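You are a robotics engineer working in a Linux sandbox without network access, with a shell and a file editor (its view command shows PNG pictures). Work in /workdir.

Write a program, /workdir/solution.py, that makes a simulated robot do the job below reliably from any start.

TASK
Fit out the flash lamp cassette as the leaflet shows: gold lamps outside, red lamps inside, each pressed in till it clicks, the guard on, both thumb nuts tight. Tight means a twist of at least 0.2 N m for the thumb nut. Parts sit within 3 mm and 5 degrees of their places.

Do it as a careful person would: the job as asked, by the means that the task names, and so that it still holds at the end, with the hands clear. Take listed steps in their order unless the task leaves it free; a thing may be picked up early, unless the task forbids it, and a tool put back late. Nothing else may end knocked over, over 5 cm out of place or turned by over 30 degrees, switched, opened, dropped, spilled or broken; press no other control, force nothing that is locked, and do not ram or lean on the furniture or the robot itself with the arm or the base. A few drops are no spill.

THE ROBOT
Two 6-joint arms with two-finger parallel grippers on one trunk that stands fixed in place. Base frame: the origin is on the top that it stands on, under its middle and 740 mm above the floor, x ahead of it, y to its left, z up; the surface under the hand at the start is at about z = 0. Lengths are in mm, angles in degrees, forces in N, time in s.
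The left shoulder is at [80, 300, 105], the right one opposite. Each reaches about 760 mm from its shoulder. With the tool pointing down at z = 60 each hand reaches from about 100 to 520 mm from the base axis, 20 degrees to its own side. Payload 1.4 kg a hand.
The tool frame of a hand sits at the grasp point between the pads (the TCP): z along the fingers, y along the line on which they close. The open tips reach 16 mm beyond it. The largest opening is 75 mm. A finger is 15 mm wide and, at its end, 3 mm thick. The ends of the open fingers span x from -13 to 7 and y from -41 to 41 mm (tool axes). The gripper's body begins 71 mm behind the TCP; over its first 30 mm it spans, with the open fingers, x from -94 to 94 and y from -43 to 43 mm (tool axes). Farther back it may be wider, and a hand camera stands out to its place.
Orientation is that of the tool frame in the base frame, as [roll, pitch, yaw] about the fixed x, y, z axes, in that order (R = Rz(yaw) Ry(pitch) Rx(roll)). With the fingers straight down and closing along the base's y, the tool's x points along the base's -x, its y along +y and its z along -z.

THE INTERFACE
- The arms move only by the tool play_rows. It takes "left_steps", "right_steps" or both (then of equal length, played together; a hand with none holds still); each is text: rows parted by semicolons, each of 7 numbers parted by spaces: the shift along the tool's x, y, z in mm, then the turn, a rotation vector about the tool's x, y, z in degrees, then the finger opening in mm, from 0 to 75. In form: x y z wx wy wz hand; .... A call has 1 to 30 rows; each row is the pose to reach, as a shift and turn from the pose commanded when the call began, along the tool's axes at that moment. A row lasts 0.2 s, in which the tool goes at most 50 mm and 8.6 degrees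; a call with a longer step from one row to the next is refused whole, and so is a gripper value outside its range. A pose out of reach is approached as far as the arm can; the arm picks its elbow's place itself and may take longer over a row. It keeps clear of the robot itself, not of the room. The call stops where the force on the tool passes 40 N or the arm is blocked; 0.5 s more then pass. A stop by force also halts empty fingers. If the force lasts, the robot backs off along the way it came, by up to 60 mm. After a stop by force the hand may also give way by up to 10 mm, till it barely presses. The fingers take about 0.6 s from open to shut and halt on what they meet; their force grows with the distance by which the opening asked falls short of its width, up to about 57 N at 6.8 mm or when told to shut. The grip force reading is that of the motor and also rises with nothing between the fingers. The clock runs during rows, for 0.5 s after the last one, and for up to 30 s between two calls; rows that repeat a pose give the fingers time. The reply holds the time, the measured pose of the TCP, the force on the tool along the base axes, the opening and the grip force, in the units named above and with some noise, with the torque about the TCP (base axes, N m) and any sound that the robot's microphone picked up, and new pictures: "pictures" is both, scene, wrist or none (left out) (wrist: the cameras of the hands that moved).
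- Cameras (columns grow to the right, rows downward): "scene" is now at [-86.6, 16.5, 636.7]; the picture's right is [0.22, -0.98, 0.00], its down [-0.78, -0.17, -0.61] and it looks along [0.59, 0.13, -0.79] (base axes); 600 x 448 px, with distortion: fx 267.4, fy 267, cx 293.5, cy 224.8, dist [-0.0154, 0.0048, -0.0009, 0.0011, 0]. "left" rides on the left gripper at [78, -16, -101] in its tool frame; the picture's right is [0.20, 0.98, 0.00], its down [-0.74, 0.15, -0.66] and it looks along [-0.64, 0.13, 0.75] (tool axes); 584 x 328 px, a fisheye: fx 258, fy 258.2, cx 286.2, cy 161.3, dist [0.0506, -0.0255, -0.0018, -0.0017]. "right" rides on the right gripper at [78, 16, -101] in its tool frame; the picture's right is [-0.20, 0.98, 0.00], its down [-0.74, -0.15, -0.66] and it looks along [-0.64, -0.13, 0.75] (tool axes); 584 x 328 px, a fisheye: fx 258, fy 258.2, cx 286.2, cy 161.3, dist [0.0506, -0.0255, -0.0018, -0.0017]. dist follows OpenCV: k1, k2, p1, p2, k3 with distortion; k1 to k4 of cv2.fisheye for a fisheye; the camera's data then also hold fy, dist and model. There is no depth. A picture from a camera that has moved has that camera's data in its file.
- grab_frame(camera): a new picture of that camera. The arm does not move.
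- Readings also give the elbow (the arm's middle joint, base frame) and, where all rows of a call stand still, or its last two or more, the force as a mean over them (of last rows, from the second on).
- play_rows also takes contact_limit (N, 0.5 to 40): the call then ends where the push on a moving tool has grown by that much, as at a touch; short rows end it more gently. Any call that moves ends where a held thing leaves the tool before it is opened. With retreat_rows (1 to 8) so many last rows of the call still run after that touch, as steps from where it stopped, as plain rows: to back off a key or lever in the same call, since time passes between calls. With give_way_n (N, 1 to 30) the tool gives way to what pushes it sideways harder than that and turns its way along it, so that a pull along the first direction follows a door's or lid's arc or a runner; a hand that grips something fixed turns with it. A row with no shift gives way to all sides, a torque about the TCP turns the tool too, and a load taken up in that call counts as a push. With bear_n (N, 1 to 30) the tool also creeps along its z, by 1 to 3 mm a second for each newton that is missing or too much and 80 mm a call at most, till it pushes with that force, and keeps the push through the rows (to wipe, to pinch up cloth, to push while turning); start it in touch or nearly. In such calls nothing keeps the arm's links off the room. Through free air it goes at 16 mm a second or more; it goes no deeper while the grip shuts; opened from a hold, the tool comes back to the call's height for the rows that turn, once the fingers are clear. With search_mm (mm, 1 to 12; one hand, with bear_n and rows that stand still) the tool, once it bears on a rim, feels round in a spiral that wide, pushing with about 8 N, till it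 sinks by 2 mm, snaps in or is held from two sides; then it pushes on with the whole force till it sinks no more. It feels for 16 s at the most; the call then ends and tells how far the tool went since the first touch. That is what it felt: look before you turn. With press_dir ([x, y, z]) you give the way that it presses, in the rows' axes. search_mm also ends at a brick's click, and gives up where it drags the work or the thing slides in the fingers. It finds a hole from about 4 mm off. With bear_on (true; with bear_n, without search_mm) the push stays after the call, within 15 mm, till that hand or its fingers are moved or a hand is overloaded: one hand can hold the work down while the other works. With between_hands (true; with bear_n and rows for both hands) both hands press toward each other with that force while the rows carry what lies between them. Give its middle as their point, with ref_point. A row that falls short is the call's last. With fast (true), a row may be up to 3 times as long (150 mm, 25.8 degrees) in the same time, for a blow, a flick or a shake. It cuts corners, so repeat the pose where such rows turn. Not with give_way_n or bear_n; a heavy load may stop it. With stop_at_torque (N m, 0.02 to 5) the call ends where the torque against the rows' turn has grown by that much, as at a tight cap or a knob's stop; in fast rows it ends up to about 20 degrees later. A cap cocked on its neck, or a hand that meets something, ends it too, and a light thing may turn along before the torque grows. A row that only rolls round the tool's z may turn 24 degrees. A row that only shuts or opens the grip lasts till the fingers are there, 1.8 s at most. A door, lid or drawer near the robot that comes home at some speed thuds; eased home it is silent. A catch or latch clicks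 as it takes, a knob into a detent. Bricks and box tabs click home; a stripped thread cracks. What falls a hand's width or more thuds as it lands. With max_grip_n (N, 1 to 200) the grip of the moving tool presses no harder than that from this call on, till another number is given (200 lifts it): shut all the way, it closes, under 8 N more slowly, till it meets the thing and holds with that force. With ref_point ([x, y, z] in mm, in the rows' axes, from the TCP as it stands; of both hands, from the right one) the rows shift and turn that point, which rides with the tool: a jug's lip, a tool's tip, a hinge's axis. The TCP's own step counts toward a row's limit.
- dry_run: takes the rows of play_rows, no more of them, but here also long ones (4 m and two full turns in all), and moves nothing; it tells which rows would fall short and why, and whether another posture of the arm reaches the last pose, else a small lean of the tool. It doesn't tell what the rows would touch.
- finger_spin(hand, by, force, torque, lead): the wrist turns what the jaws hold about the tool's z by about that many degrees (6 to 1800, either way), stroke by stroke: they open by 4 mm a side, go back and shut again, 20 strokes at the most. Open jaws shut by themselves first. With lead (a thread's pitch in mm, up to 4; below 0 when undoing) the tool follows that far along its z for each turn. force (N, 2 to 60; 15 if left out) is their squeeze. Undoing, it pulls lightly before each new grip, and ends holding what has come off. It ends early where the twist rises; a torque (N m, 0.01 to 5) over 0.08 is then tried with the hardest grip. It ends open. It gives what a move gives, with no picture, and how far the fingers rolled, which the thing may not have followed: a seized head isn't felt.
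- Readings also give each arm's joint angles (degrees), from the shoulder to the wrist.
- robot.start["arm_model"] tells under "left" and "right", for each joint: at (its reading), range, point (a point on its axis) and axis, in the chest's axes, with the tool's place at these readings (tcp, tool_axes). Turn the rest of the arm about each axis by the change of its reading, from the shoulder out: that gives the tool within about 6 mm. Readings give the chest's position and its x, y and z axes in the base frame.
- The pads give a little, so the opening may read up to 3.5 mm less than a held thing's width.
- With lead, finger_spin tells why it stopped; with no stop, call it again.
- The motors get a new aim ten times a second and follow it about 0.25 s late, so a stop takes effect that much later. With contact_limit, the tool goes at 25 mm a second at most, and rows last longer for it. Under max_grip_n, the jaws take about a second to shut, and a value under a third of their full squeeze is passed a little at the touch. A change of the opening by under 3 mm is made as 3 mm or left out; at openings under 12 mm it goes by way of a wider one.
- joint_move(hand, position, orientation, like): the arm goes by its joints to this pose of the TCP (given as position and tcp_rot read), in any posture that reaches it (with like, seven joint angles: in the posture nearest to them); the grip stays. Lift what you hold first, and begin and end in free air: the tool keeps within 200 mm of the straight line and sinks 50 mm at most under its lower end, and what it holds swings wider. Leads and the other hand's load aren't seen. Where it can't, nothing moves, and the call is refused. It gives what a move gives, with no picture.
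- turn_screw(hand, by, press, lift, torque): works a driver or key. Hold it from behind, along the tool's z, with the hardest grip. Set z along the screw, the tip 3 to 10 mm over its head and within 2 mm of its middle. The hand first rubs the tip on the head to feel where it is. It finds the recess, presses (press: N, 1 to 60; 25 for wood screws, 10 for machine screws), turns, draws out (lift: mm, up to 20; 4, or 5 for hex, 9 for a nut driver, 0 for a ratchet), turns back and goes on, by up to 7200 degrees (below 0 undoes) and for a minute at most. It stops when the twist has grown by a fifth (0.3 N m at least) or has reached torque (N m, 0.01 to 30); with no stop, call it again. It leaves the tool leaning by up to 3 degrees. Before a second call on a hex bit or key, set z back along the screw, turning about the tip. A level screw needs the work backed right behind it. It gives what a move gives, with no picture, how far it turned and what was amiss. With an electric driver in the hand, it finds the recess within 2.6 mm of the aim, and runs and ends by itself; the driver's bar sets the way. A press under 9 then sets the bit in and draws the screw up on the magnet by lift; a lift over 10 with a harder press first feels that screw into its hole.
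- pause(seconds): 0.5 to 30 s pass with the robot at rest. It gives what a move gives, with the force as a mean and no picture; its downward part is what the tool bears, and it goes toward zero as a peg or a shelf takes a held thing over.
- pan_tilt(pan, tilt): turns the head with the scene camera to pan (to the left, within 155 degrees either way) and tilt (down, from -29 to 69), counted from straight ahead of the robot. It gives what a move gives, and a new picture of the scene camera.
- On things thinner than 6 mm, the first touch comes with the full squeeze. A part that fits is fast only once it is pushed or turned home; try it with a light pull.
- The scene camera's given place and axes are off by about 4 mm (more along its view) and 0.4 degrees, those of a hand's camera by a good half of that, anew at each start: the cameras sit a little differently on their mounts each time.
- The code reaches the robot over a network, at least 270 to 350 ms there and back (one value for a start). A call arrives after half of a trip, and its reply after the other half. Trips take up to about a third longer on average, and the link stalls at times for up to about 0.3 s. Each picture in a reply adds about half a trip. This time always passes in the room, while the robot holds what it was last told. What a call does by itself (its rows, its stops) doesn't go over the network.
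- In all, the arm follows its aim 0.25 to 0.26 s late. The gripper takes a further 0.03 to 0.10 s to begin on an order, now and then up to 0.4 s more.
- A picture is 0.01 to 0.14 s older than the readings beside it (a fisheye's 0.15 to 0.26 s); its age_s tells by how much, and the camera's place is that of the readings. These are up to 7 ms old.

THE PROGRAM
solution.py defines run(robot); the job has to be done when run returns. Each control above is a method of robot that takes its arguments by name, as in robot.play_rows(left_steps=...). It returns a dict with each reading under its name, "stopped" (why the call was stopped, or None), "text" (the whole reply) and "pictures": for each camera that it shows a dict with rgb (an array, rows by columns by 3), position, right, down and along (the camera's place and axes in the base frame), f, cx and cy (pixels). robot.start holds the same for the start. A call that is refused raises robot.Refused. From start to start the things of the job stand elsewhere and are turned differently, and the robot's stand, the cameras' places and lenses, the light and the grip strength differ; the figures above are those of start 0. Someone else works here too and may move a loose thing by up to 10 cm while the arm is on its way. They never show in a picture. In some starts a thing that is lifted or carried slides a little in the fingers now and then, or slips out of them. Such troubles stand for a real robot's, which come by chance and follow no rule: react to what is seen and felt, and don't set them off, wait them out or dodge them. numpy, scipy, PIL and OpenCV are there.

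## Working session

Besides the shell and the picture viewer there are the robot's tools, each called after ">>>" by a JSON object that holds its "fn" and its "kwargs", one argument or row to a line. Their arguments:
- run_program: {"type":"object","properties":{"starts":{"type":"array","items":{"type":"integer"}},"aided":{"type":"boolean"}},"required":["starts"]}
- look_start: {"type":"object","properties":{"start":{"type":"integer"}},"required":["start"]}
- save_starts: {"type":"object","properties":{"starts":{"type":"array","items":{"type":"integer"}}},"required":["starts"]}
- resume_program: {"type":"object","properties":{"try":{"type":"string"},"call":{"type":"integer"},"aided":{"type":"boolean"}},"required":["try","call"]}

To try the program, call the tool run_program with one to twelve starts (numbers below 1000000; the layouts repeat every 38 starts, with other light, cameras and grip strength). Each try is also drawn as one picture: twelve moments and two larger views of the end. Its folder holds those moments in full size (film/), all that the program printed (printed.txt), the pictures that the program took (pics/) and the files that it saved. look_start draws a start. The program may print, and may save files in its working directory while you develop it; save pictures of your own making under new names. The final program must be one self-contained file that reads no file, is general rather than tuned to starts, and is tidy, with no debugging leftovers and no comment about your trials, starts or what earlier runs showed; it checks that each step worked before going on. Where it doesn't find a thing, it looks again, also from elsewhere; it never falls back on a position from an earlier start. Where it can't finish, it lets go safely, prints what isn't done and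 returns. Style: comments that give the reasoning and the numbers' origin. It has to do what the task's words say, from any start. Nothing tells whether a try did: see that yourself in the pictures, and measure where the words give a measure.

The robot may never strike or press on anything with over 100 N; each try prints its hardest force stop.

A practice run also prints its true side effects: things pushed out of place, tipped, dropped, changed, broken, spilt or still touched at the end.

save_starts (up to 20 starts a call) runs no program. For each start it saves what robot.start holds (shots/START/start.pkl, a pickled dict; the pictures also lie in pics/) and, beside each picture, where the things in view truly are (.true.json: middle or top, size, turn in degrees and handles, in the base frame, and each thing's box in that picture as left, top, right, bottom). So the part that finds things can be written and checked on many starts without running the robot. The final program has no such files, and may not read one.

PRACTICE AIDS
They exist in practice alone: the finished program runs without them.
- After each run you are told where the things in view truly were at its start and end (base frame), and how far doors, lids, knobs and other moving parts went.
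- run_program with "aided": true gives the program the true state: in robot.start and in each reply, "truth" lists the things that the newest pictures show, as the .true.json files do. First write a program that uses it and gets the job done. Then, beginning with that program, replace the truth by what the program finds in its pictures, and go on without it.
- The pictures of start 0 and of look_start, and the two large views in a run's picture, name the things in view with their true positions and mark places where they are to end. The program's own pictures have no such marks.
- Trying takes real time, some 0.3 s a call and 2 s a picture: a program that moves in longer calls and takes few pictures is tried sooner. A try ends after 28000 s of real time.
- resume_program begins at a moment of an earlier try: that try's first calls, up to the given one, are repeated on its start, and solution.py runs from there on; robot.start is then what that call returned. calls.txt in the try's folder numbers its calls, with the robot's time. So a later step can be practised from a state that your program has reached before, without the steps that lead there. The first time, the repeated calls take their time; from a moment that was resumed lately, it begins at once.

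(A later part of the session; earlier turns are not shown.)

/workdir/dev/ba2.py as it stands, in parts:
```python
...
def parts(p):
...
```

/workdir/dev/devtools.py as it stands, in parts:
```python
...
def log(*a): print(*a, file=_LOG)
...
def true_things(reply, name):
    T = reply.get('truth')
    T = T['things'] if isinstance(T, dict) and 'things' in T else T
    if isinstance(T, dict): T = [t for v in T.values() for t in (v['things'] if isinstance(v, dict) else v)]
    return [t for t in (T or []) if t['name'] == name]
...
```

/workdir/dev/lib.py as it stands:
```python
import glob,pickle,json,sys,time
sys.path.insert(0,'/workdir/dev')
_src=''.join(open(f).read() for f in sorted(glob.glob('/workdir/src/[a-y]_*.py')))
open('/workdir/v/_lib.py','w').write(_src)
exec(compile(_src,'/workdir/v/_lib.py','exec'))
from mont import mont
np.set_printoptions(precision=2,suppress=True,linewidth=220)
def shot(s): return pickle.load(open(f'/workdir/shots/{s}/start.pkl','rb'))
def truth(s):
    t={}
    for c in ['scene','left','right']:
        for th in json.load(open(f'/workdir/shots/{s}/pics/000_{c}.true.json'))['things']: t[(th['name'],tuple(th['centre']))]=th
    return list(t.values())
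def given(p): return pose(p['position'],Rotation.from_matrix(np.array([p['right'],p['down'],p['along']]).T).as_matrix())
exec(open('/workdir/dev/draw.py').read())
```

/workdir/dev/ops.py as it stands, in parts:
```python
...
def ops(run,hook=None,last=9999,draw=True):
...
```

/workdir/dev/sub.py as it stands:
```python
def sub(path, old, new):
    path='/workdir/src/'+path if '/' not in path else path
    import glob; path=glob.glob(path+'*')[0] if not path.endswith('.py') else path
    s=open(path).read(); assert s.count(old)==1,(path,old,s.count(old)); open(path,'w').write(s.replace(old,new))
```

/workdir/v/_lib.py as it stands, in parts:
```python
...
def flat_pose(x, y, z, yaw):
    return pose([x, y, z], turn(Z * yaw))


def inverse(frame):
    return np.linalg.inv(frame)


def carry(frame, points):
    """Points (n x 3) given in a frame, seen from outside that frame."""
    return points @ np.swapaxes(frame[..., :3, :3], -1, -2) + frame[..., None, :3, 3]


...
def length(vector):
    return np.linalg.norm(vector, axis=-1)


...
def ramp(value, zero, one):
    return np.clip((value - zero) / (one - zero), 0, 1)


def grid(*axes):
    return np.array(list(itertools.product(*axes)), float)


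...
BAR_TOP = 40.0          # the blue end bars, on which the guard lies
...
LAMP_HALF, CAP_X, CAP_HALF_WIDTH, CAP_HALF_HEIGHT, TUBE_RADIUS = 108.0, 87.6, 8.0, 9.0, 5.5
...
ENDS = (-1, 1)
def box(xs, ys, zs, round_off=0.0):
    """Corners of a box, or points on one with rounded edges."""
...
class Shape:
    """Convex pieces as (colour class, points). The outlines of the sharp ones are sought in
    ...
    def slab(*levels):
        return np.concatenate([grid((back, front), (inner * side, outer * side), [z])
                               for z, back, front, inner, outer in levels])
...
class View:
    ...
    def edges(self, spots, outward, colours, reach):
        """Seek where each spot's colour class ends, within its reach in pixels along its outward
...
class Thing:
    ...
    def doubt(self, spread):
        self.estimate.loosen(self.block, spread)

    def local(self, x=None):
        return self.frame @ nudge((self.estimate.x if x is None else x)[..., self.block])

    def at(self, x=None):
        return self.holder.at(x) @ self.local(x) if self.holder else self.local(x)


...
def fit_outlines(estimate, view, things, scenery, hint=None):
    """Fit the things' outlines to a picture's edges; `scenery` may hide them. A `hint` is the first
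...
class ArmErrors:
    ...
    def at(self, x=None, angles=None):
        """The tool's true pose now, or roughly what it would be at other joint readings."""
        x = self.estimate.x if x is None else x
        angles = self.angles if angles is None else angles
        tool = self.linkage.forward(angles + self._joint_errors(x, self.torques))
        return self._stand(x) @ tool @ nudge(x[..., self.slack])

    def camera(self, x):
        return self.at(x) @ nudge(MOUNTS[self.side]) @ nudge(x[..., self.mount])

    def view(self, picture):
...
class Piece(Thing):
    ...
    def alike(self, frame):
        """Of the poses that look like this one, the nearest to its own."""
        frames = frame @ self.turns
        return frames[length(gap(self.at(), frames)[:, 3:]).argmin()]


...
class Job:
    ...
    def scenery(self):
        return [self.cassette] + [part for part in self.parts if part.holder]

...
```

View /workdir/v/a.png

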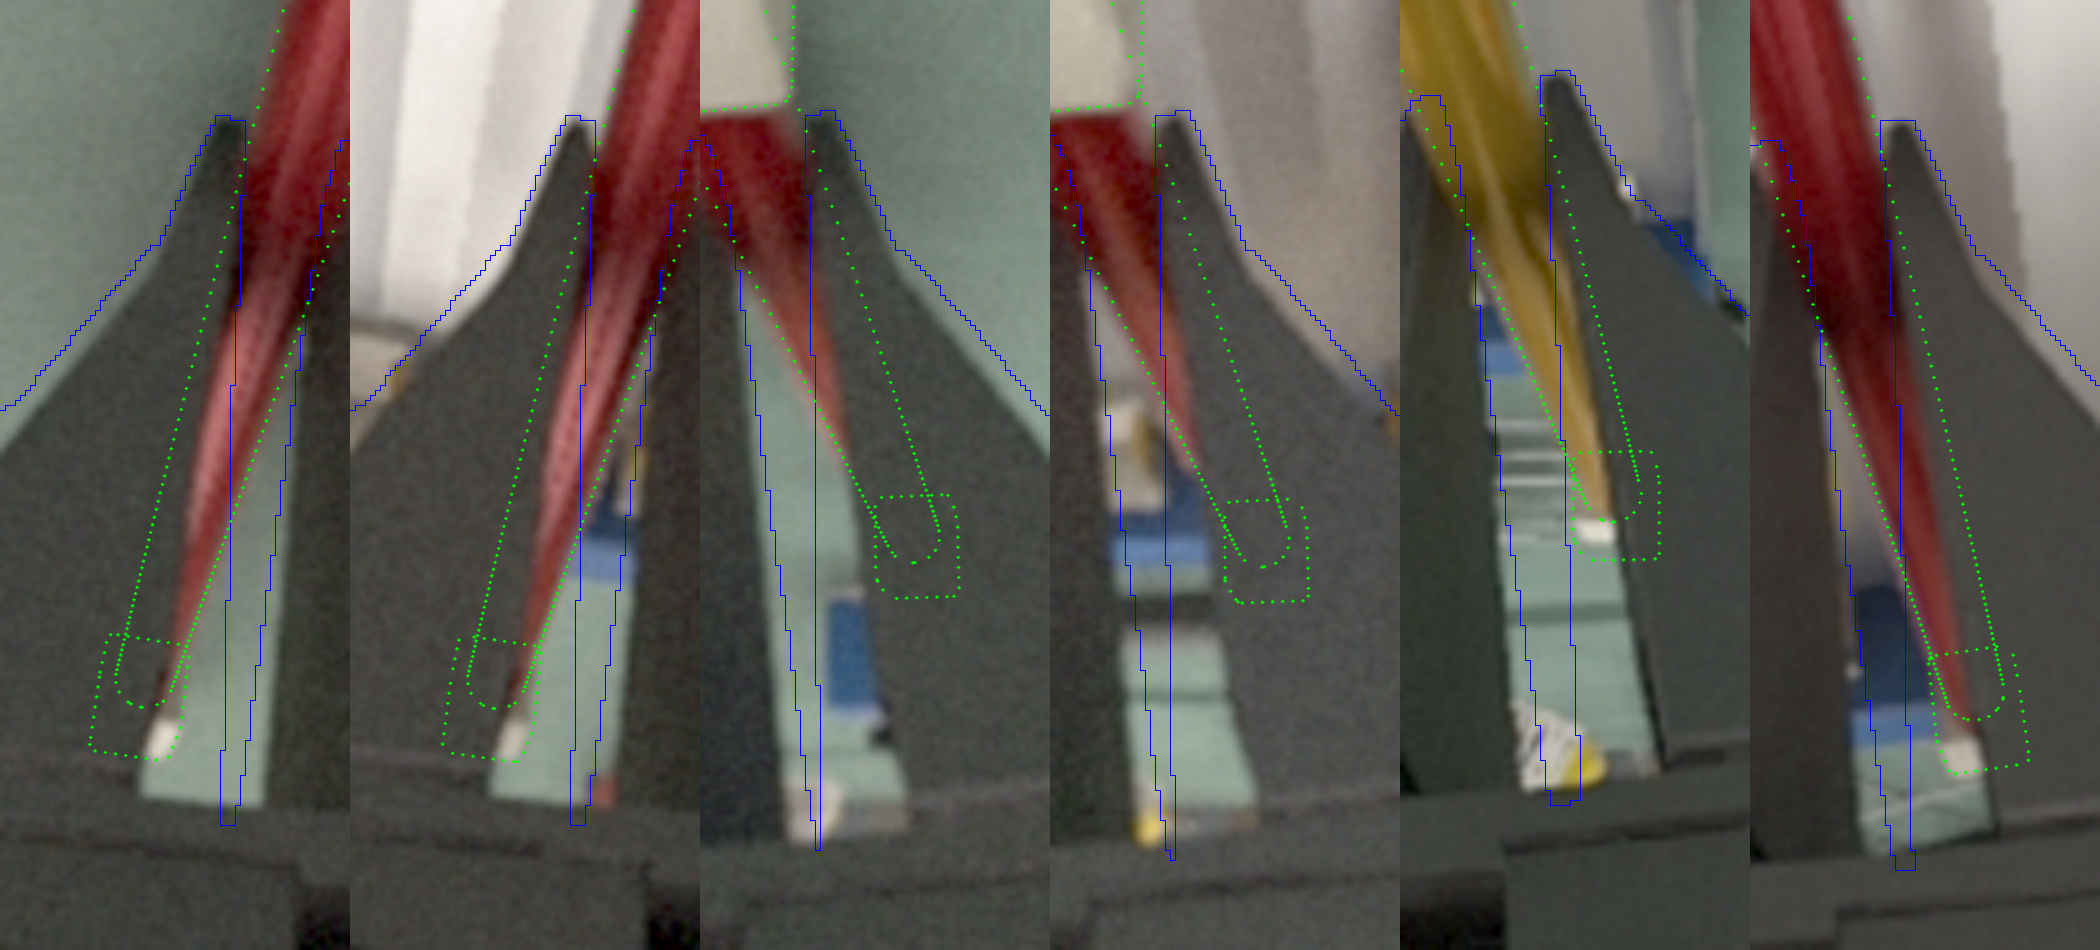

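```bash
cd /workdir; cat dev/sub.py; python3 - <<'E'
import sys; sys.path.insert(0,'dev')
from sub import sub
sub('b_','''    caps = [box((CAP_X * end, LAMP_HALF * end), (-CAP_HALF_WIDTH, CAP_HALF_WIDTH),
                (-CAP_HALF_HEIGHT, CAP_HALF_HEIGHT), 1.2) for end in ENDS]
    return Shape([(colour, tube)] + [("cream", cap) for cap in caps])
''','''    # Of a ceramic cap only the lit top stands out, up to the middle of its rounded edges.
    tops = [box((CAP_X * end, LAMP_HALF * end), (-7.6, 7.6), (CAP_HALF_HEIGHT - 0.1, CAP_HALF_HEIGHT)) for end in ENDS]
    caps = [box((CAP_X * end, LAMP_HALF * end), (-CAP_HALF_WIDTH, CAP_HALF_WIDTH),
                (-CAP_HALF_HEIGHT, CAP_HALF_HEIGHT - 1)) for end in ENDS]
    return Shape([(colour, tube)] + [("cream", top) for top in tops], [("pale", cap) for cap in caps])
''')
sub('b_','108.0, 87.6, 8.0, 9.0, 5.5','108.0, 88.0, 8.0, 9.0, 5.5')
sub('b_','''slab((-8.5, -26, 6, 0, 8), (-30, -46, 6, 0, 17))),
                  ("dark", slab((-30, -46, 6, 0, 17), (-50, -62, 7, 0, 29), (-75, -94, 7, 0, 30))),''','''slab((-8.5, -26, 6, 0, 8), (-30, -46, 6, 1.4, 17))),
                  ("dark", slab((-30, -46, 6, 1.4, 17), (-50, -62, 7, 2.8, 29), (-75, -94, 7, 4.5, 30))),''')
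sub('c_','''        out["cream"] = plain * ramp(np.minimum(red, green) - blue, -0.03, 0.12) * ramp(level, 0.35, 0.55)''','''        out["cream"] = plain * np.maximum(6 * (np.minimum(red, green) - blue) + 1.5 * np.log(level + 0.01), 0)''')
sub('c_','''        # A lamp's ceramic caps are yellower, by 0.11, than the reflector, in light and in shade.''','''        # A cap's top is brighter than all round it but the reflector, and 0.11 yellower than that.''')
sub('b_','''    section = [(8.7, 15.3), (10.9, 15.3), (8.7, 22.6), (9.8, 26.5), (11.5, 28.8)]''','''    section = [(8.7, 15.0), (10.9, 15.0), (8.7, 22.0), (9.5, 24.8), (11.7, 28.3)]''')
sub('b_','box((115.2 * end, 135 * end), (-104, 104), (0, BAR_TOP), 2.2)','box((115.4 * end, 134.6 * end), (-103.8, 103.8), (0, BAR_TOP - 0.2), 2.3)')
sub('b_','bar[bar[:, 2] < 9.5, 2] = 9.5 ','bar[bar[:, 2] < 9.2, 2] = 9.2 ')
E
cat > dev/t41.py <<'E'
exec(open('/workdir/dev/ops.py').read())
def hook(job,arm,view,things,n):
    for t in things:
        if t.kind in('red','gold') and hasattr(t,'seen'):
            L=true_things(arm.reply,'quartz lamp'); C=(true_things(arm.reply,'lamp cassette') or true_things(job.robot.start,'lamp cassette'))[0]
            u=min(L,key=lambda u:length(np.array(u['centre'])-t.at()[:3,3]))
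            spots,across,colours,dist,found,pts,share=t.seen; cam=view.camera(job.estimate.x)
            eye=(inverse(t.at())@cam)[:3,3]; e=np.sign(eye[0]); x=pts[:,0]*e
            kind='held' if t.holder else 'grip' if arm.width<15 else 'table'
            add(kind,'share',[share])
            for name,sel in dict(tube=(colours!='cream'),side=(colours=='cream')&(x>89)&(x<107),inner=(colours=='cream')&(x<89)&(x>0),end=(colours=='cream')&(x>107),far=(colours=='cream')&(x<0)).items():
                add(kind,name,dist[sel&found&(np.abs(dist)<2)])
            if t.holder:
                cas=job.cassette.at(); ct=job.cassette.alike(flat_pose(*C['centre'][:2],0,C['yaw']))
                a,b=(inverse(cas)@t.at())[:3,3],carry(inverse(ct),np.array([u['centre']]))[0]
                s=np.sign((inverse(cas)@cam)[0,3]-a[0])
                for i in range(3): add('err '+arm.side,'xyz'[i],[(a-b)[i]*(s if i<2 else 1)])
def add(k,n,v): G.setdefault(k,{}).setdefault(n,[]).extend(v)
for run in sys.argv[1:]:
    G={}; job=ops(run,hook,draw=bool(os.environ.get('DRAW')))
    print(run,'cassette',job.cassette.at()[:3,3],true_things(job.robot.start,'lamp cassette')[0]['centre'],'\n'+'\n'.join('  %-9s '%k+'  '.join('%s %.2f±%.2f'%(n,np.median(v),np.std(v))+(' min %.2f'%min(v) if n=='share' else '') for n,v in G[k].items() if len(v)) for k in sorted(G)))
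E
(PAR=1 python3 dev/t41.py 020_start0 020_start3 &  PAR=1 python3 dev/t41.py 020_start1 020_start4; wait)
```

```text
def sub(path, old, new):
    path='/workdir/src/'+path if '/' not in path else path
    import glob; path=glob.glob(path+'*')[0] if not path.endswith('.py') else path
    s=open(path).read(); assert s.count(old)==1,(path,old,s.count(old)); open(path,'w').write(s.replace(old,new))
020_start0 cassette [377.9 231.8  -0.3] [381.0, 232.0, 27.0] 
  err left  x 1.46±0.51  y -0.01±0.46  z 0.51±0.42
  err right x 4.11±1.70  y 0.57±0.52  z -0.01±0.65
  grip      share 0.86±0.12 min 0.64  tube -0.11±0.44  side 0.10±0.49  inner -0.29±0.45  end -0.13±0.37  far 0.14±0.49
  held      share 0.70±0.14 min 0.51  tube 0.07±0.85  side -0.07±0.51  inner -0.08±0.42  end -0.03±0.34  far -0.16±0.63
  table     share 0.94±0.21 min 0.00  tube -0.12±0.39  side 0.30±0.55  inner 0.00±0.34  end -0.01±0.27  far 0.26±0.44
020_start3 cassette [439.2  -8.7  -0.1] [449.0, -13.0, 27.0] 
  err right x 1.32±0.49  y 0.32±0.40  z 0.94±0.39
  grip      share 0.92±0.05 min 0.84  tube -0.13±0.27  side 0.19±0.27  inner -0.47±0.49  end -0.37±0.56  far 0.27±0.44
  held      share 0.75±0.08 min 0.56  tube 0.06±0.71  side 0.03±0.50  inner -0.12±0.48  end -0.09±0.35  far 0.13±0.32
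  table     share 0.96±0.02 min 0.93  tube -0.19±0.28  side 0.31±0.43  inner -0.00±0.23  end -0.01±0.43  far 0.35±0.31
020_start1 cassette [396.  216.1  -0. ] [401.0, 215.0, 27.0] 
  err left  x 1.87±1.06  y -1.25±0.63  z -0.27±0.80
  err right x 2.03±1.34  y 0.82±0.43  z 0.08±0.49
  grip      share 0.90±0.07 min 0.78  tube 0.05±0.56  side 0.23±0.43  inner -0.29±0.48  end -0.13±0.33  far -0.41±0.81
  held      share 0.83±0.11 min 0.56  tube 0.15±0.80  side 0.00±0.52  inner 0.01±0.57  end 0.05±0.42  far -0.34±0.86
  table     share 0.95±0.04 min 0.86  tube 0.02±0.35  side 0.42±0.58  inner 0.06±0.31  end 0.05±0.36  far 0.15±0.42
020_start4 cassette [394.6 139.6  -0.2] [396.0, 142.0, 27.0] 
  err left  x 1.89±0.70  y -0.48±0.33  z 0.39±0.89
  err right x 3.22±1.63  y 0.00±0.61  z 1.85±0.85
  grip      share 0.71±0.13 min 0.65  tube -0.02±0.38  side 0.14±0.42  inner -0.05±0.44  end -0.06±0.43
  held      share 0.71±0.12 min 0.53  tube 0.17±0.69  side 0.00±0.47  inner 0.00±0.41  end -0.01±0.31  far 0.01±0.38
  table     share 0.91±0.07 min 0.75  tube -0.21±0.52  side 0.24±0.54  inner -0.04±0.32  end 0.16±0.33  far 0.24±0.54
```

```bash
cd /workdir; cat > dev/t43.py <<'E'
exec(open('/workdir/dev/ops.py').read())
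def hook(job,arm,view,things,n):
    for t in things:
        if t.kind in('red','gold') and hasattr(t,'seen') and n>=first:
            L=true_things(arm.reply,'quartz lamp'); C=(true_things(arm.reply,'lamp cassette') or true_things(job.robot.start,'lamp cassette'))[0]
            u=min(L,key=lambda u:length(np.array(u['centre'])-t.at()[:3,3])); cam=view.camera(job.estimate.x)
            eye=(inverse(t.at())@cam)[:3,3]; e=np.sign(eye[0]); tips=carry(arm.at(),grid((-4.5,7),(-8,8),[16]))[:,2].min()
            ends=carry(t.at(),np.array([[98*e,0,0],[-98*e,0,0]]))[:,2]
            cas=job.cassette.at(); ct=job.cassette.alike(flat_pose(*C['centre'][:2],0,C['yaw'])); a,b=(inverse(cas)@t.at())[:3,3],carry(inverse(ct),np.array([u['centre']]))[0]
            s=np.sign((inverse(cas)@cam)[0,3]-a[0]); loc=inverse(arm.at())@t.at(); far=(t.seen[4]&(t.seen[5][:,0]*e<-80)&(t.seen[2]=='cream')).sum()
            print(n,arm.side[0],'H' if t.holder else 'T','eye',eye*(e,e,1),'cap in tool',carry(loc,np.array([[98*e,0,0]]))[0],'tip %.1f'%tips,'ends',ends,'true',u['centre'][2],u['foot_top_z'],u['tilt'],'sh %.2f far %d'%(t.seen[-1],far),*(('err',(a-b)*(s,s,1),'true x %.1f'%(b[0]*s)) if t.holder else ()))
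first=int(sys.argv[2]); ops(sys.argv[1],hook,last=int(sys.argv[3]),draw=True)
E
python3 dev/t43.py 020_start0 8 62
```

```text
8 l T eye [184.8  12.1 173.2] cap in tool [24.1 -2.4 84.8] tip 79.7 ends [9. 9.] true 9.0 [0.0, 18.0] 0 sh 0.97 far 13
9 l T eye [141.2  14.4 116.8] cap in tool [57.9 -0.2 21.7] tip 23.7 ends [9.1 9. ] true 9.0 [0.0, 18.0] 0 sh 0.93 far 15
10 l T eye [142.5  10.4  90.9] cap in tool [53.2 -0.1 -3.7] tip -1.6 ends [9. 9.] true 9.0 [0.0, 19.0] 1 sh 0.99 far 2
11 l H eye [142.5  10.5  91.5] cap in tool [53.  -0.2 -3.3] tip 73.3 ends [84.6 82.1] true 83.0 [73.0, 93.0] 3 sh 0.64 far 2 err [1.5 0.5 0.4] true x -3.1
12 l H eye [142.5  10.6  91.4] cap in tool [53.  -0.2 -3.4] tip 39.8 ends [50.5 49.8] true 49.0 [39.0, 60.0] 2 sh 0.72 far 1 err [1.5 0.8 1.2] true x -3.0
13 l H eye [142.6  10.6  91.5] cap in tool [53.  -0.2 -3.3] tip 39.8 ends [50.5 49.6] true 49.0 [39.0, 60.0] 2 sh 0.71 far 1 err [1.5 0.9 1.1] true x -3.0
14 l H eye [142.6  10.2  92.2] cap in tool [52.9 -0.1 -2.7] tip 31.3 ends [40.4 43.3] true 41.0 [30.0, 53.0] 2 sh 0.80 far 1 err [1.2 0.4 0.9] true x -2.0
15 l H eye [142.6  10.1  92.4] cap in tool [52.8 -0.1 -2.5] tip 31.4 ends [40.7 42.1] true 41.0 [30.0, 52.0] 1 sh 0.79 far 0 err [1.6 0.5 0.5] true x -2.1
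16 l H eye [142.8   8.9  93.7] cap in tool [52.4  0.1 -1.5] tip 31.4 ends [39.8 42.1] true 41.0 [30.0, 52.0] 1 sh 0.85 far 3 err [ 1.  -0.1 -0. ] true x -2.1
17 l H eye [142.9   8.9  93.3] cap in tool [52.6  0.1 -1.9] tip 31.7 ends [40.6 41.5] true 41.0 [31.0, 51.0] 1 sh 0.90 far 4 err [ 1.2 -0.4  0.2] true x -1.0
18 l H eye [142.6   9.2  92.9] cap in tool [52.7  0.1 -2.2] tip 31.7 ends [41. 42.] true 41.0 [31.0, 51.0] 1 sh 0.89 far 1 err [ 1.3 -0.   0.6] true x -1.0
19 l T eye [188.4  11.2 178.1] cap in tool [22.7 -3.9 90.4] tip 85.0 ends [9. 9.] true 9.0 [0.0, 18.0] 0 sh 0.97 far 13
20 l T eye [140.8  14.9 117.5] cap in tool [58.1 -0.2 22.2] tip 24.1 ends [9.1 9. ] true 9.0 [0.0, 18.0] 0 sh 0.91 far 15
21 l T eye [142.   10.4  91.4] cap in tool [53.9 -0.  -3.5] tip -1.1 ends [9. 9.] true 9.0 [0.0, 19.0] 0 sh 0.99 far 4
22 l H eye [141.9  10.4  92.1] cap in tool [53.7 -0.  -2.9] tip 74.1 ends [84.1 84.3] true 84.0 [73.0, 94.0] 2 sh 0.66 far 3 err [ 1.3 -0.3  0.3] true x -2.0
23 l H eye [142.   10.7  92.1] cap in tool [53.7 -0.1 -2.9] tip 39.1 ends [48.5 50.3] true 49.0 [38.0, 60.0] 2 sh 0.67 far 2 err [1.1 0.2 0.5] true x -2.0
24 l H eye [142.   10.2  92.4] cap in tool [53.6 -0.1 -2.7] tip 31.7 ends [41.3 42. ] true 41.0 [31.0, 52.0] 2 sh 0.83 far 2 err [0.7 0.1 0.8] true x -1.0
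25 l H eye [142.2   9.   92.6] cap in tool [53.6 -0.  -2.5] tip 31.7 ends [41.1 41.6] true 41.0 [31.0, 52.0] 2 sh 0.92 far 2 err [ 0.6 -0.1  0.5] true x -1.0
26 l H eye [140.6  10.   94.2] cap in tool [54.   0.  -1.5] tip 17.7 ends [26.2 29.6] true 28.0 [15.0, 42.0] 3 sh 0.97 far 2 err [1.4 0.5 0. ] true x -0.1
27 l T eye [193.3  12.9 156.7] cap in tool [44.3 -0.8 78.8] tip 80.7 ends [9. 9.] true 9.0 [0.0, 18.0] 0 sh 0.97 far 13
28 l T eye [156.7  13.6  99.2] cap in tool [59.  -1.4 12.4] tip 23.6 ends [9.  8.9] true 9.0 [0.0, 18.0] 0 sh 0.99 far 14
29 l T eye [157.8  10.8  72.8] cap in tool [ 50.3  -0.9 -11.9] tip -1.4 ends [9. 9.] true 9.0 [0.0, 18.0] 1 sh 0.94 far 0
30 l T eye [195.1  10.8 150.7] cap in tool [40.8 -3.3 73.9] tip 75.0 ends [9.  9.1] true 9.0 [0.0, 18.0] 0 sh 0.98 far 13
31 l T eye [156.5  14.2  98.9] cap in tool [58.7 -0.  11.9] tip 22.9 ends [9.  9.1] true 9.0 [0.0, 18.0] 0 sh 0.00 far 0
32 l T eye [238.6 -24.1 149.4] cap in tool [ -1.2 -40.4  87.3] tip 73.4 ends [9.  9.1] true 9.0 [0.0, 18.0] 0 sh 0.94 far 10
33 l T eye [159.2  13.5 101.8] cap in tool [57.3 -1.2 15.6] tip 26.1 ends [9.1 9.1] true 9.0 [0.0, 18.0] 0 sh 0.97 far 14
34 l T eye [155.4  12.2  75. ] cap in tool [ 53.   -0.7 -10.8] tip 0.5 ends [9. 9.] true 9.0 [0.0, 18.0] 0 sh 0.98 far 1
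35 l H eye [155.5  11.9  74.3] cap in tool [ 53.1  -0.5 -11.3] tip 72.0 ends [81.2 79.4] true 80.0 [69.0, 90.0] 2 sh 0.72 far 0 err [2.3 0.3 0.4] true x -2.0
36 l H eye [155.6  12.5  74.7] cap in tool [ 53.   -0.4 -10.9] tip 42.0 ends [50.9 49.3] true 50.0 [39.0, 60.0] 2 sh 0.69 far 2 err [ 2.2 -0.4  0.3] true x -1.5
37 l H eye [155.6  12.9  74.7] cap in tool [ 53.   -0.3 -10.9] tip 33.9 ends [43.  40.2] true 41.0 [31.0, 51.0] 1 sh 0.62 far 3 err [ 2.3 -1.   0.8] true x -2.5
38 l H eye [155.7  13.   74.7] cap in tool [ 52.9  -0.3 -10.8] tip 32.6 ends [41.4 39.8] true 40.0 [30.0, 51.0] 2 sh 0.56 far 1 err [ 2.5 -0.1  0.7] true x -2.6
39 l H eye [155.8  13.1  74.8] cap in tool [ 52.9  -0.3 -10.7] tip 32.7 ends [41.6 39.6] true 40.0 [30.0, 51.0] 2 sh 0.60 far 0 err [ 1.7 -0.3  0.8] true x -1.7
40 l H eye [154.   12.9  78.4] cap in tool [53.7 -0.3 -8.6] tip 19.7 ends [26.7 27.7] true 28.0 [15.0, 42.0] 2 sh 0.77 far 0 err [ 1.8 -0.  -0.6] true x 0.2
41 r T eye [207.7 -18.5 125.2] cap in tool [48.8  8.8 63.7] tip 71.0 ends [9. 9.] true 9.0 [0.0, 18.0] 0 sh 0.92 far 12
42 r T eye [168.  -20.   75.6] cap in tool [57.1  3.8  0.9] tip 20.5 ends [9.1 9. ] true 9.0 [0.0, 18.0] 0 sh 0.91 far 11
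43 r T eye [167.6 -20.3  52.5] cap in tool [ 47.8   0.6 -18.5] tip -0.1 ends [9. 9.] true 9.0 [0.0, 18.0] 0 sh 0.78 far 0
44 r H eye [167.8 -20.3  52.6] cap in tool [ 47.7   0.8 -18.4] tip 74.7 ends [85.3 80.3] true 83.0 [72.0, 94.0] 1 sh 0.58 far 0 err [ 2.  -0.1  0. ] true x 6.9
45 r H eye [166.  -16.2  46.8] cap in tool [ 50.1   2.3 -23.3] tip 74.7 ends [88.2 74.1] true 83.0 [72.0, 94.0] 1 sh 0.53 far 0 err [ 6.8  0.7 -1.7] true x 6.9
46 r T eye [209.8 -21.9 130.1] cap in tool [50.4  5.  69.2] tip 76.3 ends [9. 9.] true 9.0 [0.0, 18.0] 0 sh 0.93 far 12
47 r T eye [168.2 -22.   81.2] cap in tool [61.4  2.6  6.3] tip 27.8 ends [9.1 9. ] true 9.0 [0.0, 18.0] 0 sh 0.94 far 12
48 r T eye [166.5 -17.2  50.2] cap in tool [ 49.    1.8 -21.1] tip -0.5 ends [9.1 9. ] true 9.0 [0.0, 18.0] 0 sh 0.71 far 0
49 r H eye [166.1 -16.7  49.5] cap in tool [ 49.4   2.2 -21.8] tip 72.5 ends [85.2 74.8] true 80.0 [69.0, 92.0] 1 sh 0.59 far 0 err [6.8 0.5 0.2] true x 7.8
50 r H eye [166.4 -18.3  49.3] cap in tool [ 49.2   1.7 -21.6] tip 38.0 ends [50.4 40.8] true 46.0 [35.0, 56.0] 1 sh 0.75 far 0 err [ 6.3 -0.1 -0.1] true x -2.3
51 r H eye [168.5 -20.8  51.7] cap in tool [ 47.6   0.9 -18.4] tip 38.0 ends [48.5 41.6] true 46.0 [35.0, 56.0] 1 sh 0.86 far 0 err [ 3.3 -0.1 -0.7] true x -2.3
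52 r T eye [204.  -20.6 130.2] cap in tool [55.8  6.2 66.2] tip 76.6 ends [9. 9.] true 9.0 [0.0, 18.0] 0 sh 0.96 far 12
53 r T eye [170.1 -21.1  78.3] cap in tool [57.2  3.1  4.4] tip 23.7 ends [9.  8.9] true 9.0 [0.0, 18.0] 0 sh 0.91 far 10
54 r T eye [168.5 -20.4  52.2] cap in tool [ 47.1   0.7 -18.4] tip -0.3 ends [9. 9.] true 9.0 [0.0, 18.0] 0 sh 0.86 far 0
55 r H eye [168.5 -20.1  52. ] cap in tool [ 47.1   0.9 -18.5] tip 74.7 ends [85.6 79.8] true 83.0 [72.0, 94.0] 1 sh 0.54 far 0 err [2.2 0.3 0. ] true x 7.7
56 r H eye [168.4 -18.2  49.4] cap in tool [ 47.9   1.4 -20.3] tip 74.6 ends [86.7 76.2] true 83.0 [72.0, 94.0] 1 sh 0.56 far 0 err [ 3.9  1.1 -1.3] true x 7.7
57 r H eye [168.6 -20.1  51.3] cap in tool [ 47.3   0.9 -18.9] tip 38.4 ends [48.3 46. ] true 47.0 [38.0, 57.0] 0 sh 0.85 far 0 err [3.5 1.  0.4] true x -5.9
58 r H eye [169.3 -19.9  52.7] cap in tool [ 46.7   0.6 -17.7] tip 38.4 ends [47.7 47.1] true 47.0 [38.0, 57.0] 0 sh 0.94 far 0 err [2.3 1.7 0.6] true x -5.9
59 r T eye [208.1 -22.  126.6] cap in tool [50.5  4.1 65.2] tip 72.8 ends [9.  8.9] true 9.0 [0.0, 18.0] 0 sh 0.93 far 12
60 r T eye [181.4 -21.3  78.2] cap in tool [47.6  2.4 10. ] tip 23.6 ends [9.1 9. ] true 9.0 [0.0, 18.0] 0 sh 0.94 far 12
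61 r T eye [178.4 -18.2  50. ] cap in tool [ 38.5   1.4 -15. ] tip -1.2 ends [9. 9.] true 9.0 [0.0, 18.0] 0 sh 0.64 far 0
62 r H eye [178.3 -18.4  50. ] cap in tool [ 38.5   1.5 -14.9] tip 77.0 ends [88.9 82.1] true 86.0 [74.0, 97.0] 1 sh 0.53 far 0 err [ 4.7  0.7 -0.2] true x -1.7
```

```bash
cd /workdir; python3 - <<'E'
import cv2,numpy as np
ims=[cv2.resize(cv2.imread(f'v/rp0/k{n:03d}.jpg')[0:560,400:760],None,fx=1.5,fy=1.5,interpolation=cv2.INTER_CUBIC) for n in (43,44,45,48,49,50,38,11)]
cv2.imwrite('v/a.png',np.vstack([np.hstack(ims[:4]),np.hstack(ims[4:])]))
E
```

```text
(no output)
```

View /workdir/v/a.png

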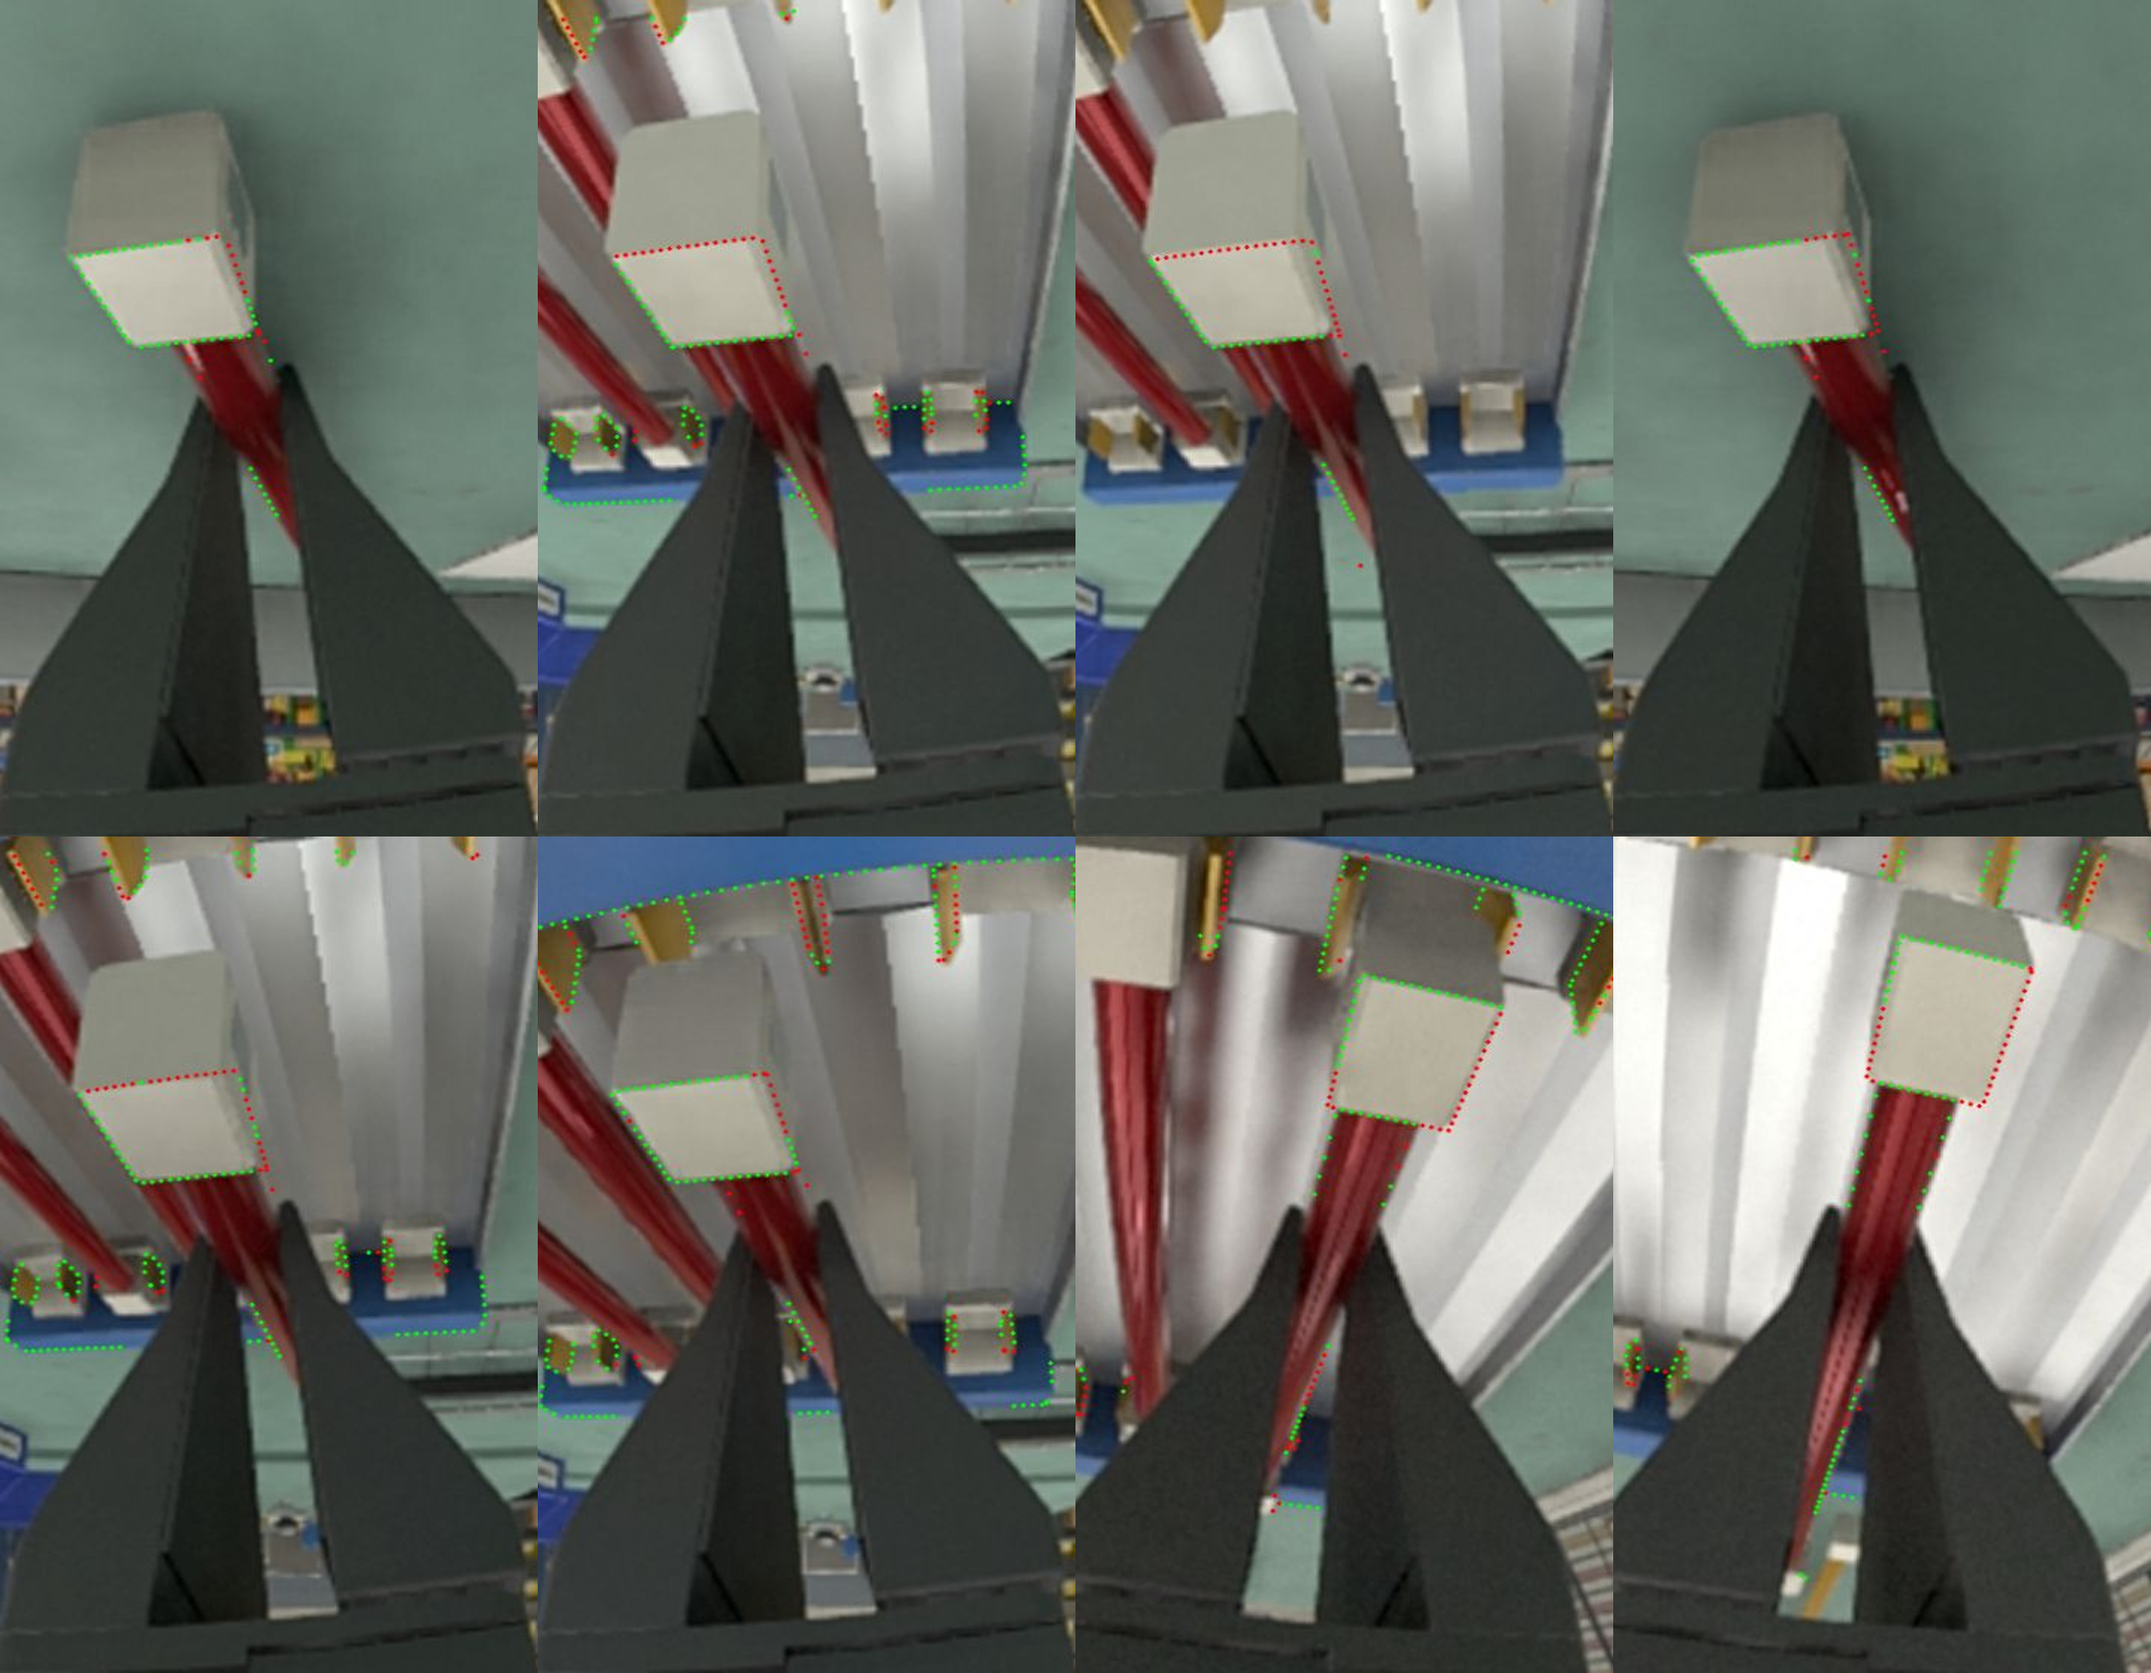

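```bash
cd /workdir; cat > dev/t50.py <<'E'
exec(open('/workdir/dev/ops.py').read())
def hook(job,arm,view,things,n):
    if things[0].kind!='cassette' or not hasattr(things[0],'seen') or things[0].seen[-1]<.6: return
    L=true_things(arm.reply,'quartz lamp'); C=(true_things(arm.reply,'lamp cassette') or true_things(job.robot.start,'lamp cassette'))[0]
    est=job.estimate; x0,c0=est.x.copy(),est.cov.copy(); cas=job.cassette.at(); ct=job.cassette.alike(flat_pose(*C['centre'][:2],0,C['yaw'])); cam=(inverse(cas)@view.camera(est.x))[:3,3]; s=np.sign(cam[0]); out=[]
    for t in job.parts[:5]:
        if t.holder is job.cassette:
            est.cov=np.zeros_like(c0); t.doubt([2,.5,0,.5,0,.1]); f=fit_outlines(est,view,[t],job.scenery()); a=t.local(f.x)[:3,3]
            u=min(L,key=lambda u:length(np.array(u['centre'])-t.at()[:3,3])); b=carry(inverse(ct),np.array([u['centre']]))[0]
            sp,ac,col,d,fo,pts,sh=t.seen; near=(fo&(col=='cream')&(pts@t.local()[0,:3]*s>0)).sum()
            if near>15: out.append('y%d x %.1f true %.1f sh %.2f/%d'%(round(a[1]),a[0]*s,b[0]*s,sh,near))
    est.x,est.cov=x0,c0
    if out: print(n,arm.side[0],cam*(s,s,1),*out,sep=' | ')
ops(sys.argv[1],hook,draw=False)
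E
PAR=1 python3 dev/t50.py 020_start1 | head -50
```

```text
21 | l | [138.8 -27.3 140.4] | y1 x 0.1 true 0.0 sh 0.86/25
22 | l | [138.2 -27.8 133.6] | y1 x 0.1 true 0.0 sh 0.83/28
23 | l | [139.9 -26.4 132.2] | y1 x 0.0 true 0.0 sh 0.83/29
24 | l | [139.5 -27.9 132.3] | y1 x 0.1 true 0.0 sh 0.82/28
25 | l | [140.1 -27.5 118.6] | y1 x 0.3 true 0.0 sh 0.70/49
29 | l | [139.5  60.6 172.3] | y-1 x 0.3 true 0.0 sh 0.80/32 | y-39 x 0.3 true -0.0 sh 0.79/31
30 | l | [138.5  61.5 139.1] | y-1 x 0.4 true 0.0 sh 0.78/43 | y-39 x 0.3 true -0.0 sh 0.68/34
31 | l | [139.5  61.3 130.3] | y-1 x 0.3 true 0.0 sh 0.76/45 | y-39 x 0.2 true -0.0 sh 0.67/34
32 | l | [139.1  63.3 118.3] | y-1 x 0.4 true 0.0 sh 0.60/47 | y-40 x 0.2 true -0.0 sh 0.47/35
36 | l | [164.9 -52.1 154.3] | y1 x 0.0 true 0.0 sh 0.83/20 | y-38 x -0.0 true -0.0 sh 0.79/18 | y39 x 0.0 true 0.0 sh 0.88/18
37 | l | [163.1 -53.8 123.3] | y1 x 0.2 true 0.0 sh 0.85/40 | y-38 x 0.3 true -0.0 sh 0.74/43 | y39 x 0.3 true 0.0 sh 0.61/31
38 | l | [165.  -52.6 113.6] | y1 x 0.1 true 0.0 sh 0.83/43 | y-37 x 0.1 true -0.0 sh 0.86/43 | y39 x 0.2 true 0.0 sh 0.64/30
39 | l | [165.3 -51.9 112.9] | y1 x 0.1 true 0.0 sh 0.79/42 | y-37 x 0.1 true -0.0 sh 0.76/45 | y40 x 0.1 true 0.0 sh 0.63/32
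40 | l | [165.6 -52.8 113.5] | y1 x 0.1 true 0.0 sh 0.82/43 | y-37 x 0.1 true -0.0 sh 0.84/45 | y39 x 0.3 true 0.0 sh 0.65/30
41 | l | [166.8 -51.2 101.4] | y1 x -0.0 true 0.0 sh 0.66/43 | y-37 x -0.1 true -0.0 sh 0.89/45 | y40 x 0.1 true 0.0 sh 0.53/16
42 | l | [163.3 -52.7 124.9] | y1 x 0.2 true 0.0 sh 0.81/41 | y-38 x 0.2 true -0.0 sh 0.73/43 | y39 x 0.2 true 0.0 sh 0.63/31
43 | l | [163.1 -51.  115.2] | y1 x 0.2 true 0.0 sh 0.87/44 | y-37 x 0.2 true -0.0 sh 0.88/46 | y39 x 0.2 true 0.0 sh 0.62/31
44 | l | [163.6 -50.7 116. ] | y1 x 0.2 true 0.0 sh 0.82/41 | y-38 x 0.2 true -0.0 sh 0.79/48 | y39 x 0.3 true 0.0 sh 0.61/31
45 | l | [163.1 -50.9 115.9] | y1 x 0.2 true 0.0 sh 0.83/43 | y-37 x 0.2 true -0.0 sh 0.84/48 | y39 x 0.2 true 0.0 sh 0.64/33
46 | l | [163.7 -50.4 115.9] | y1 x 0.2 true 0.0 sh 0.81/42 | y-37 x 0.2 true -0.0 sh 0.86/47 | y39 x 0.3 true 0.0 sh 0.64/30
47 | l | [165.2 -48.8 103. ] | y1 x 0.1 true 0.0 sh 0.66/42 | y-37 x -0.0 true -0.0 sh 0.89/46 | y40 x 0.2 true 0.0 sh 0.55/17
48 | l | [162.7 -49.8 125.3] | y1 x 0.3 true 0.0 sh 0.87/42 | y-38 x 0.2 true -0.0 sh 0.78/48 | y39 x 0.3 true 0.0 sh 0.75/29
49 | l | [162.  -49.  115.9] | y1 x 0.2 true 0.0 sh 0.81/43 | y-37 x 0.3 true -0.0 sh 0.81/46 | y39 x 0.3 true 0.0 sh 0.61/32
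50 | l | [162.4 -49.4 117.4] | y1 x 0.2 true 0.0 sh 0.84/43 | y-38 x 0.2 true -0.0 sh 0.84/46 | y39 x 0.3 true 0.0 sh 0.64/32
51 | l | [163.8 -47.8 103.2] | y1 x 0.1 true 0.0 sh 0.67/43 | y-38 x -0.0 true -0.0 sh 0.84/46 | y40 x 0.2 true 0.0 sh 0.56/16
55 | r | [159.9 -88.4 143.2] | y-1 x 0.2 true -0.0 sh 0.78/31 | y-40 x 0.2 true 0.0 sh 0.82/25 | y-78 x 0.1 true 1.1 sh 0.79/22
56 | r | [156.7 -87.9 113. ] | y-2 x -0.0 true -0.0 sh 0.68/30 | y37 x 0.0 true -0.0 sh 0.72/41 | y-79 x -0.3 true 1.1 sh 0.72/22
61 | r | [157.1 -96.  151.5] | y-1 x 0.2 true -0.0 sh 0.79/18 | y-40 x -0.0 true 0.0 sh 0.82/25 | y-78 x -0.1 true 1.1 sh 0.83/21
62 | r | [156.6 -95.4 113.8] | y-2 x -0.1 true -0.0 sh 0.71/27 | y37 x -0.0 true -0.0 sh 0.70/37 | y-79 x -0.5 true 1.1 sh 0.73/21
67 | r | [166.1 -99.4 152.6] | y-1 x 0.2 true -0.0 sh 0.79/28 | y-40 x 0.1 true 0.0 sh 0.81/25 | y37 x 0.6 true -0.0 sh 0.86/22 | y-78 x -0.1 true 1.1 sh 0.82/21
68 | r | [155.3 -93.4 115.7] | y-1 x 0.0 true -0.0 sh 0.78/35 | y-40 x -0.1 true 0.0 sh 0.60/20 | y37 x 0.1 true -0.0 sh 0.77/37 | y-78 x -0.3 true 1.1 sh 0.72/22
73 | r | [154.2 -94.4 153.1] | y-1 x 0.3 true -0.0 sh 0.83/19 | y-40 x 0.0 true 0.0 sh 0.79/24 | y-78 x -0.1 true 1.1 sh 0.82/22
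74 | r | [158.5 -96.  111.6] | y-2 x -0.1 true -0.0 sh 0.69/33 | y-40 x -0.2 true 0.0 sh 0.65/18 | y37 x 0.1 true -0.0 sh 0.65/36 | y-78 x -0.4 true 1.1 sh 0.75/21
79 | r | [ 166.1 -100.5  154.7] | y-1 x 0.1 true -0.0 sh 0.79/27 | y-39 x 0.0 true 0.0 sh 0.82/25 | y37 x 0.6 true -0.0 sh 0.88/21 | y-78 x -0.2 true 1.1 sh 0.81/20
80 | r | [155.8 -93.  114.6] | y-1 x -0.0 true -0.0 sh 0.74/32 | y-40 x -0.2 true 0.0 sh 0.62/18 | y37 x 0.1 true -0.0 sh 0.71/40 | y-78 x -0.4 true 1.1 sh 0.69/21
85 | r | [ 165.7 -100.3  150.1] | y-1 x 0.1 true -0.0 sh 0.76/26 | y-40 x 0.0 true 0.0 sh 0.80/24 | y37 x 0.5 true -0.0 sh 0.88/23 | y-78 x -0.2 true 1.1 sh 0.80/19
86 | r | [156.8 -96.1 115.7] | y-1 x -0.1 true -0.0 sh 0.75/32 | y-40 x -0.2 true 0.0 sh 0.65/21 | y37 x 0.2 true -0.0 sh 0.78/35 | y-78 x -0.6 true 1.1 sh 0.71/21
```

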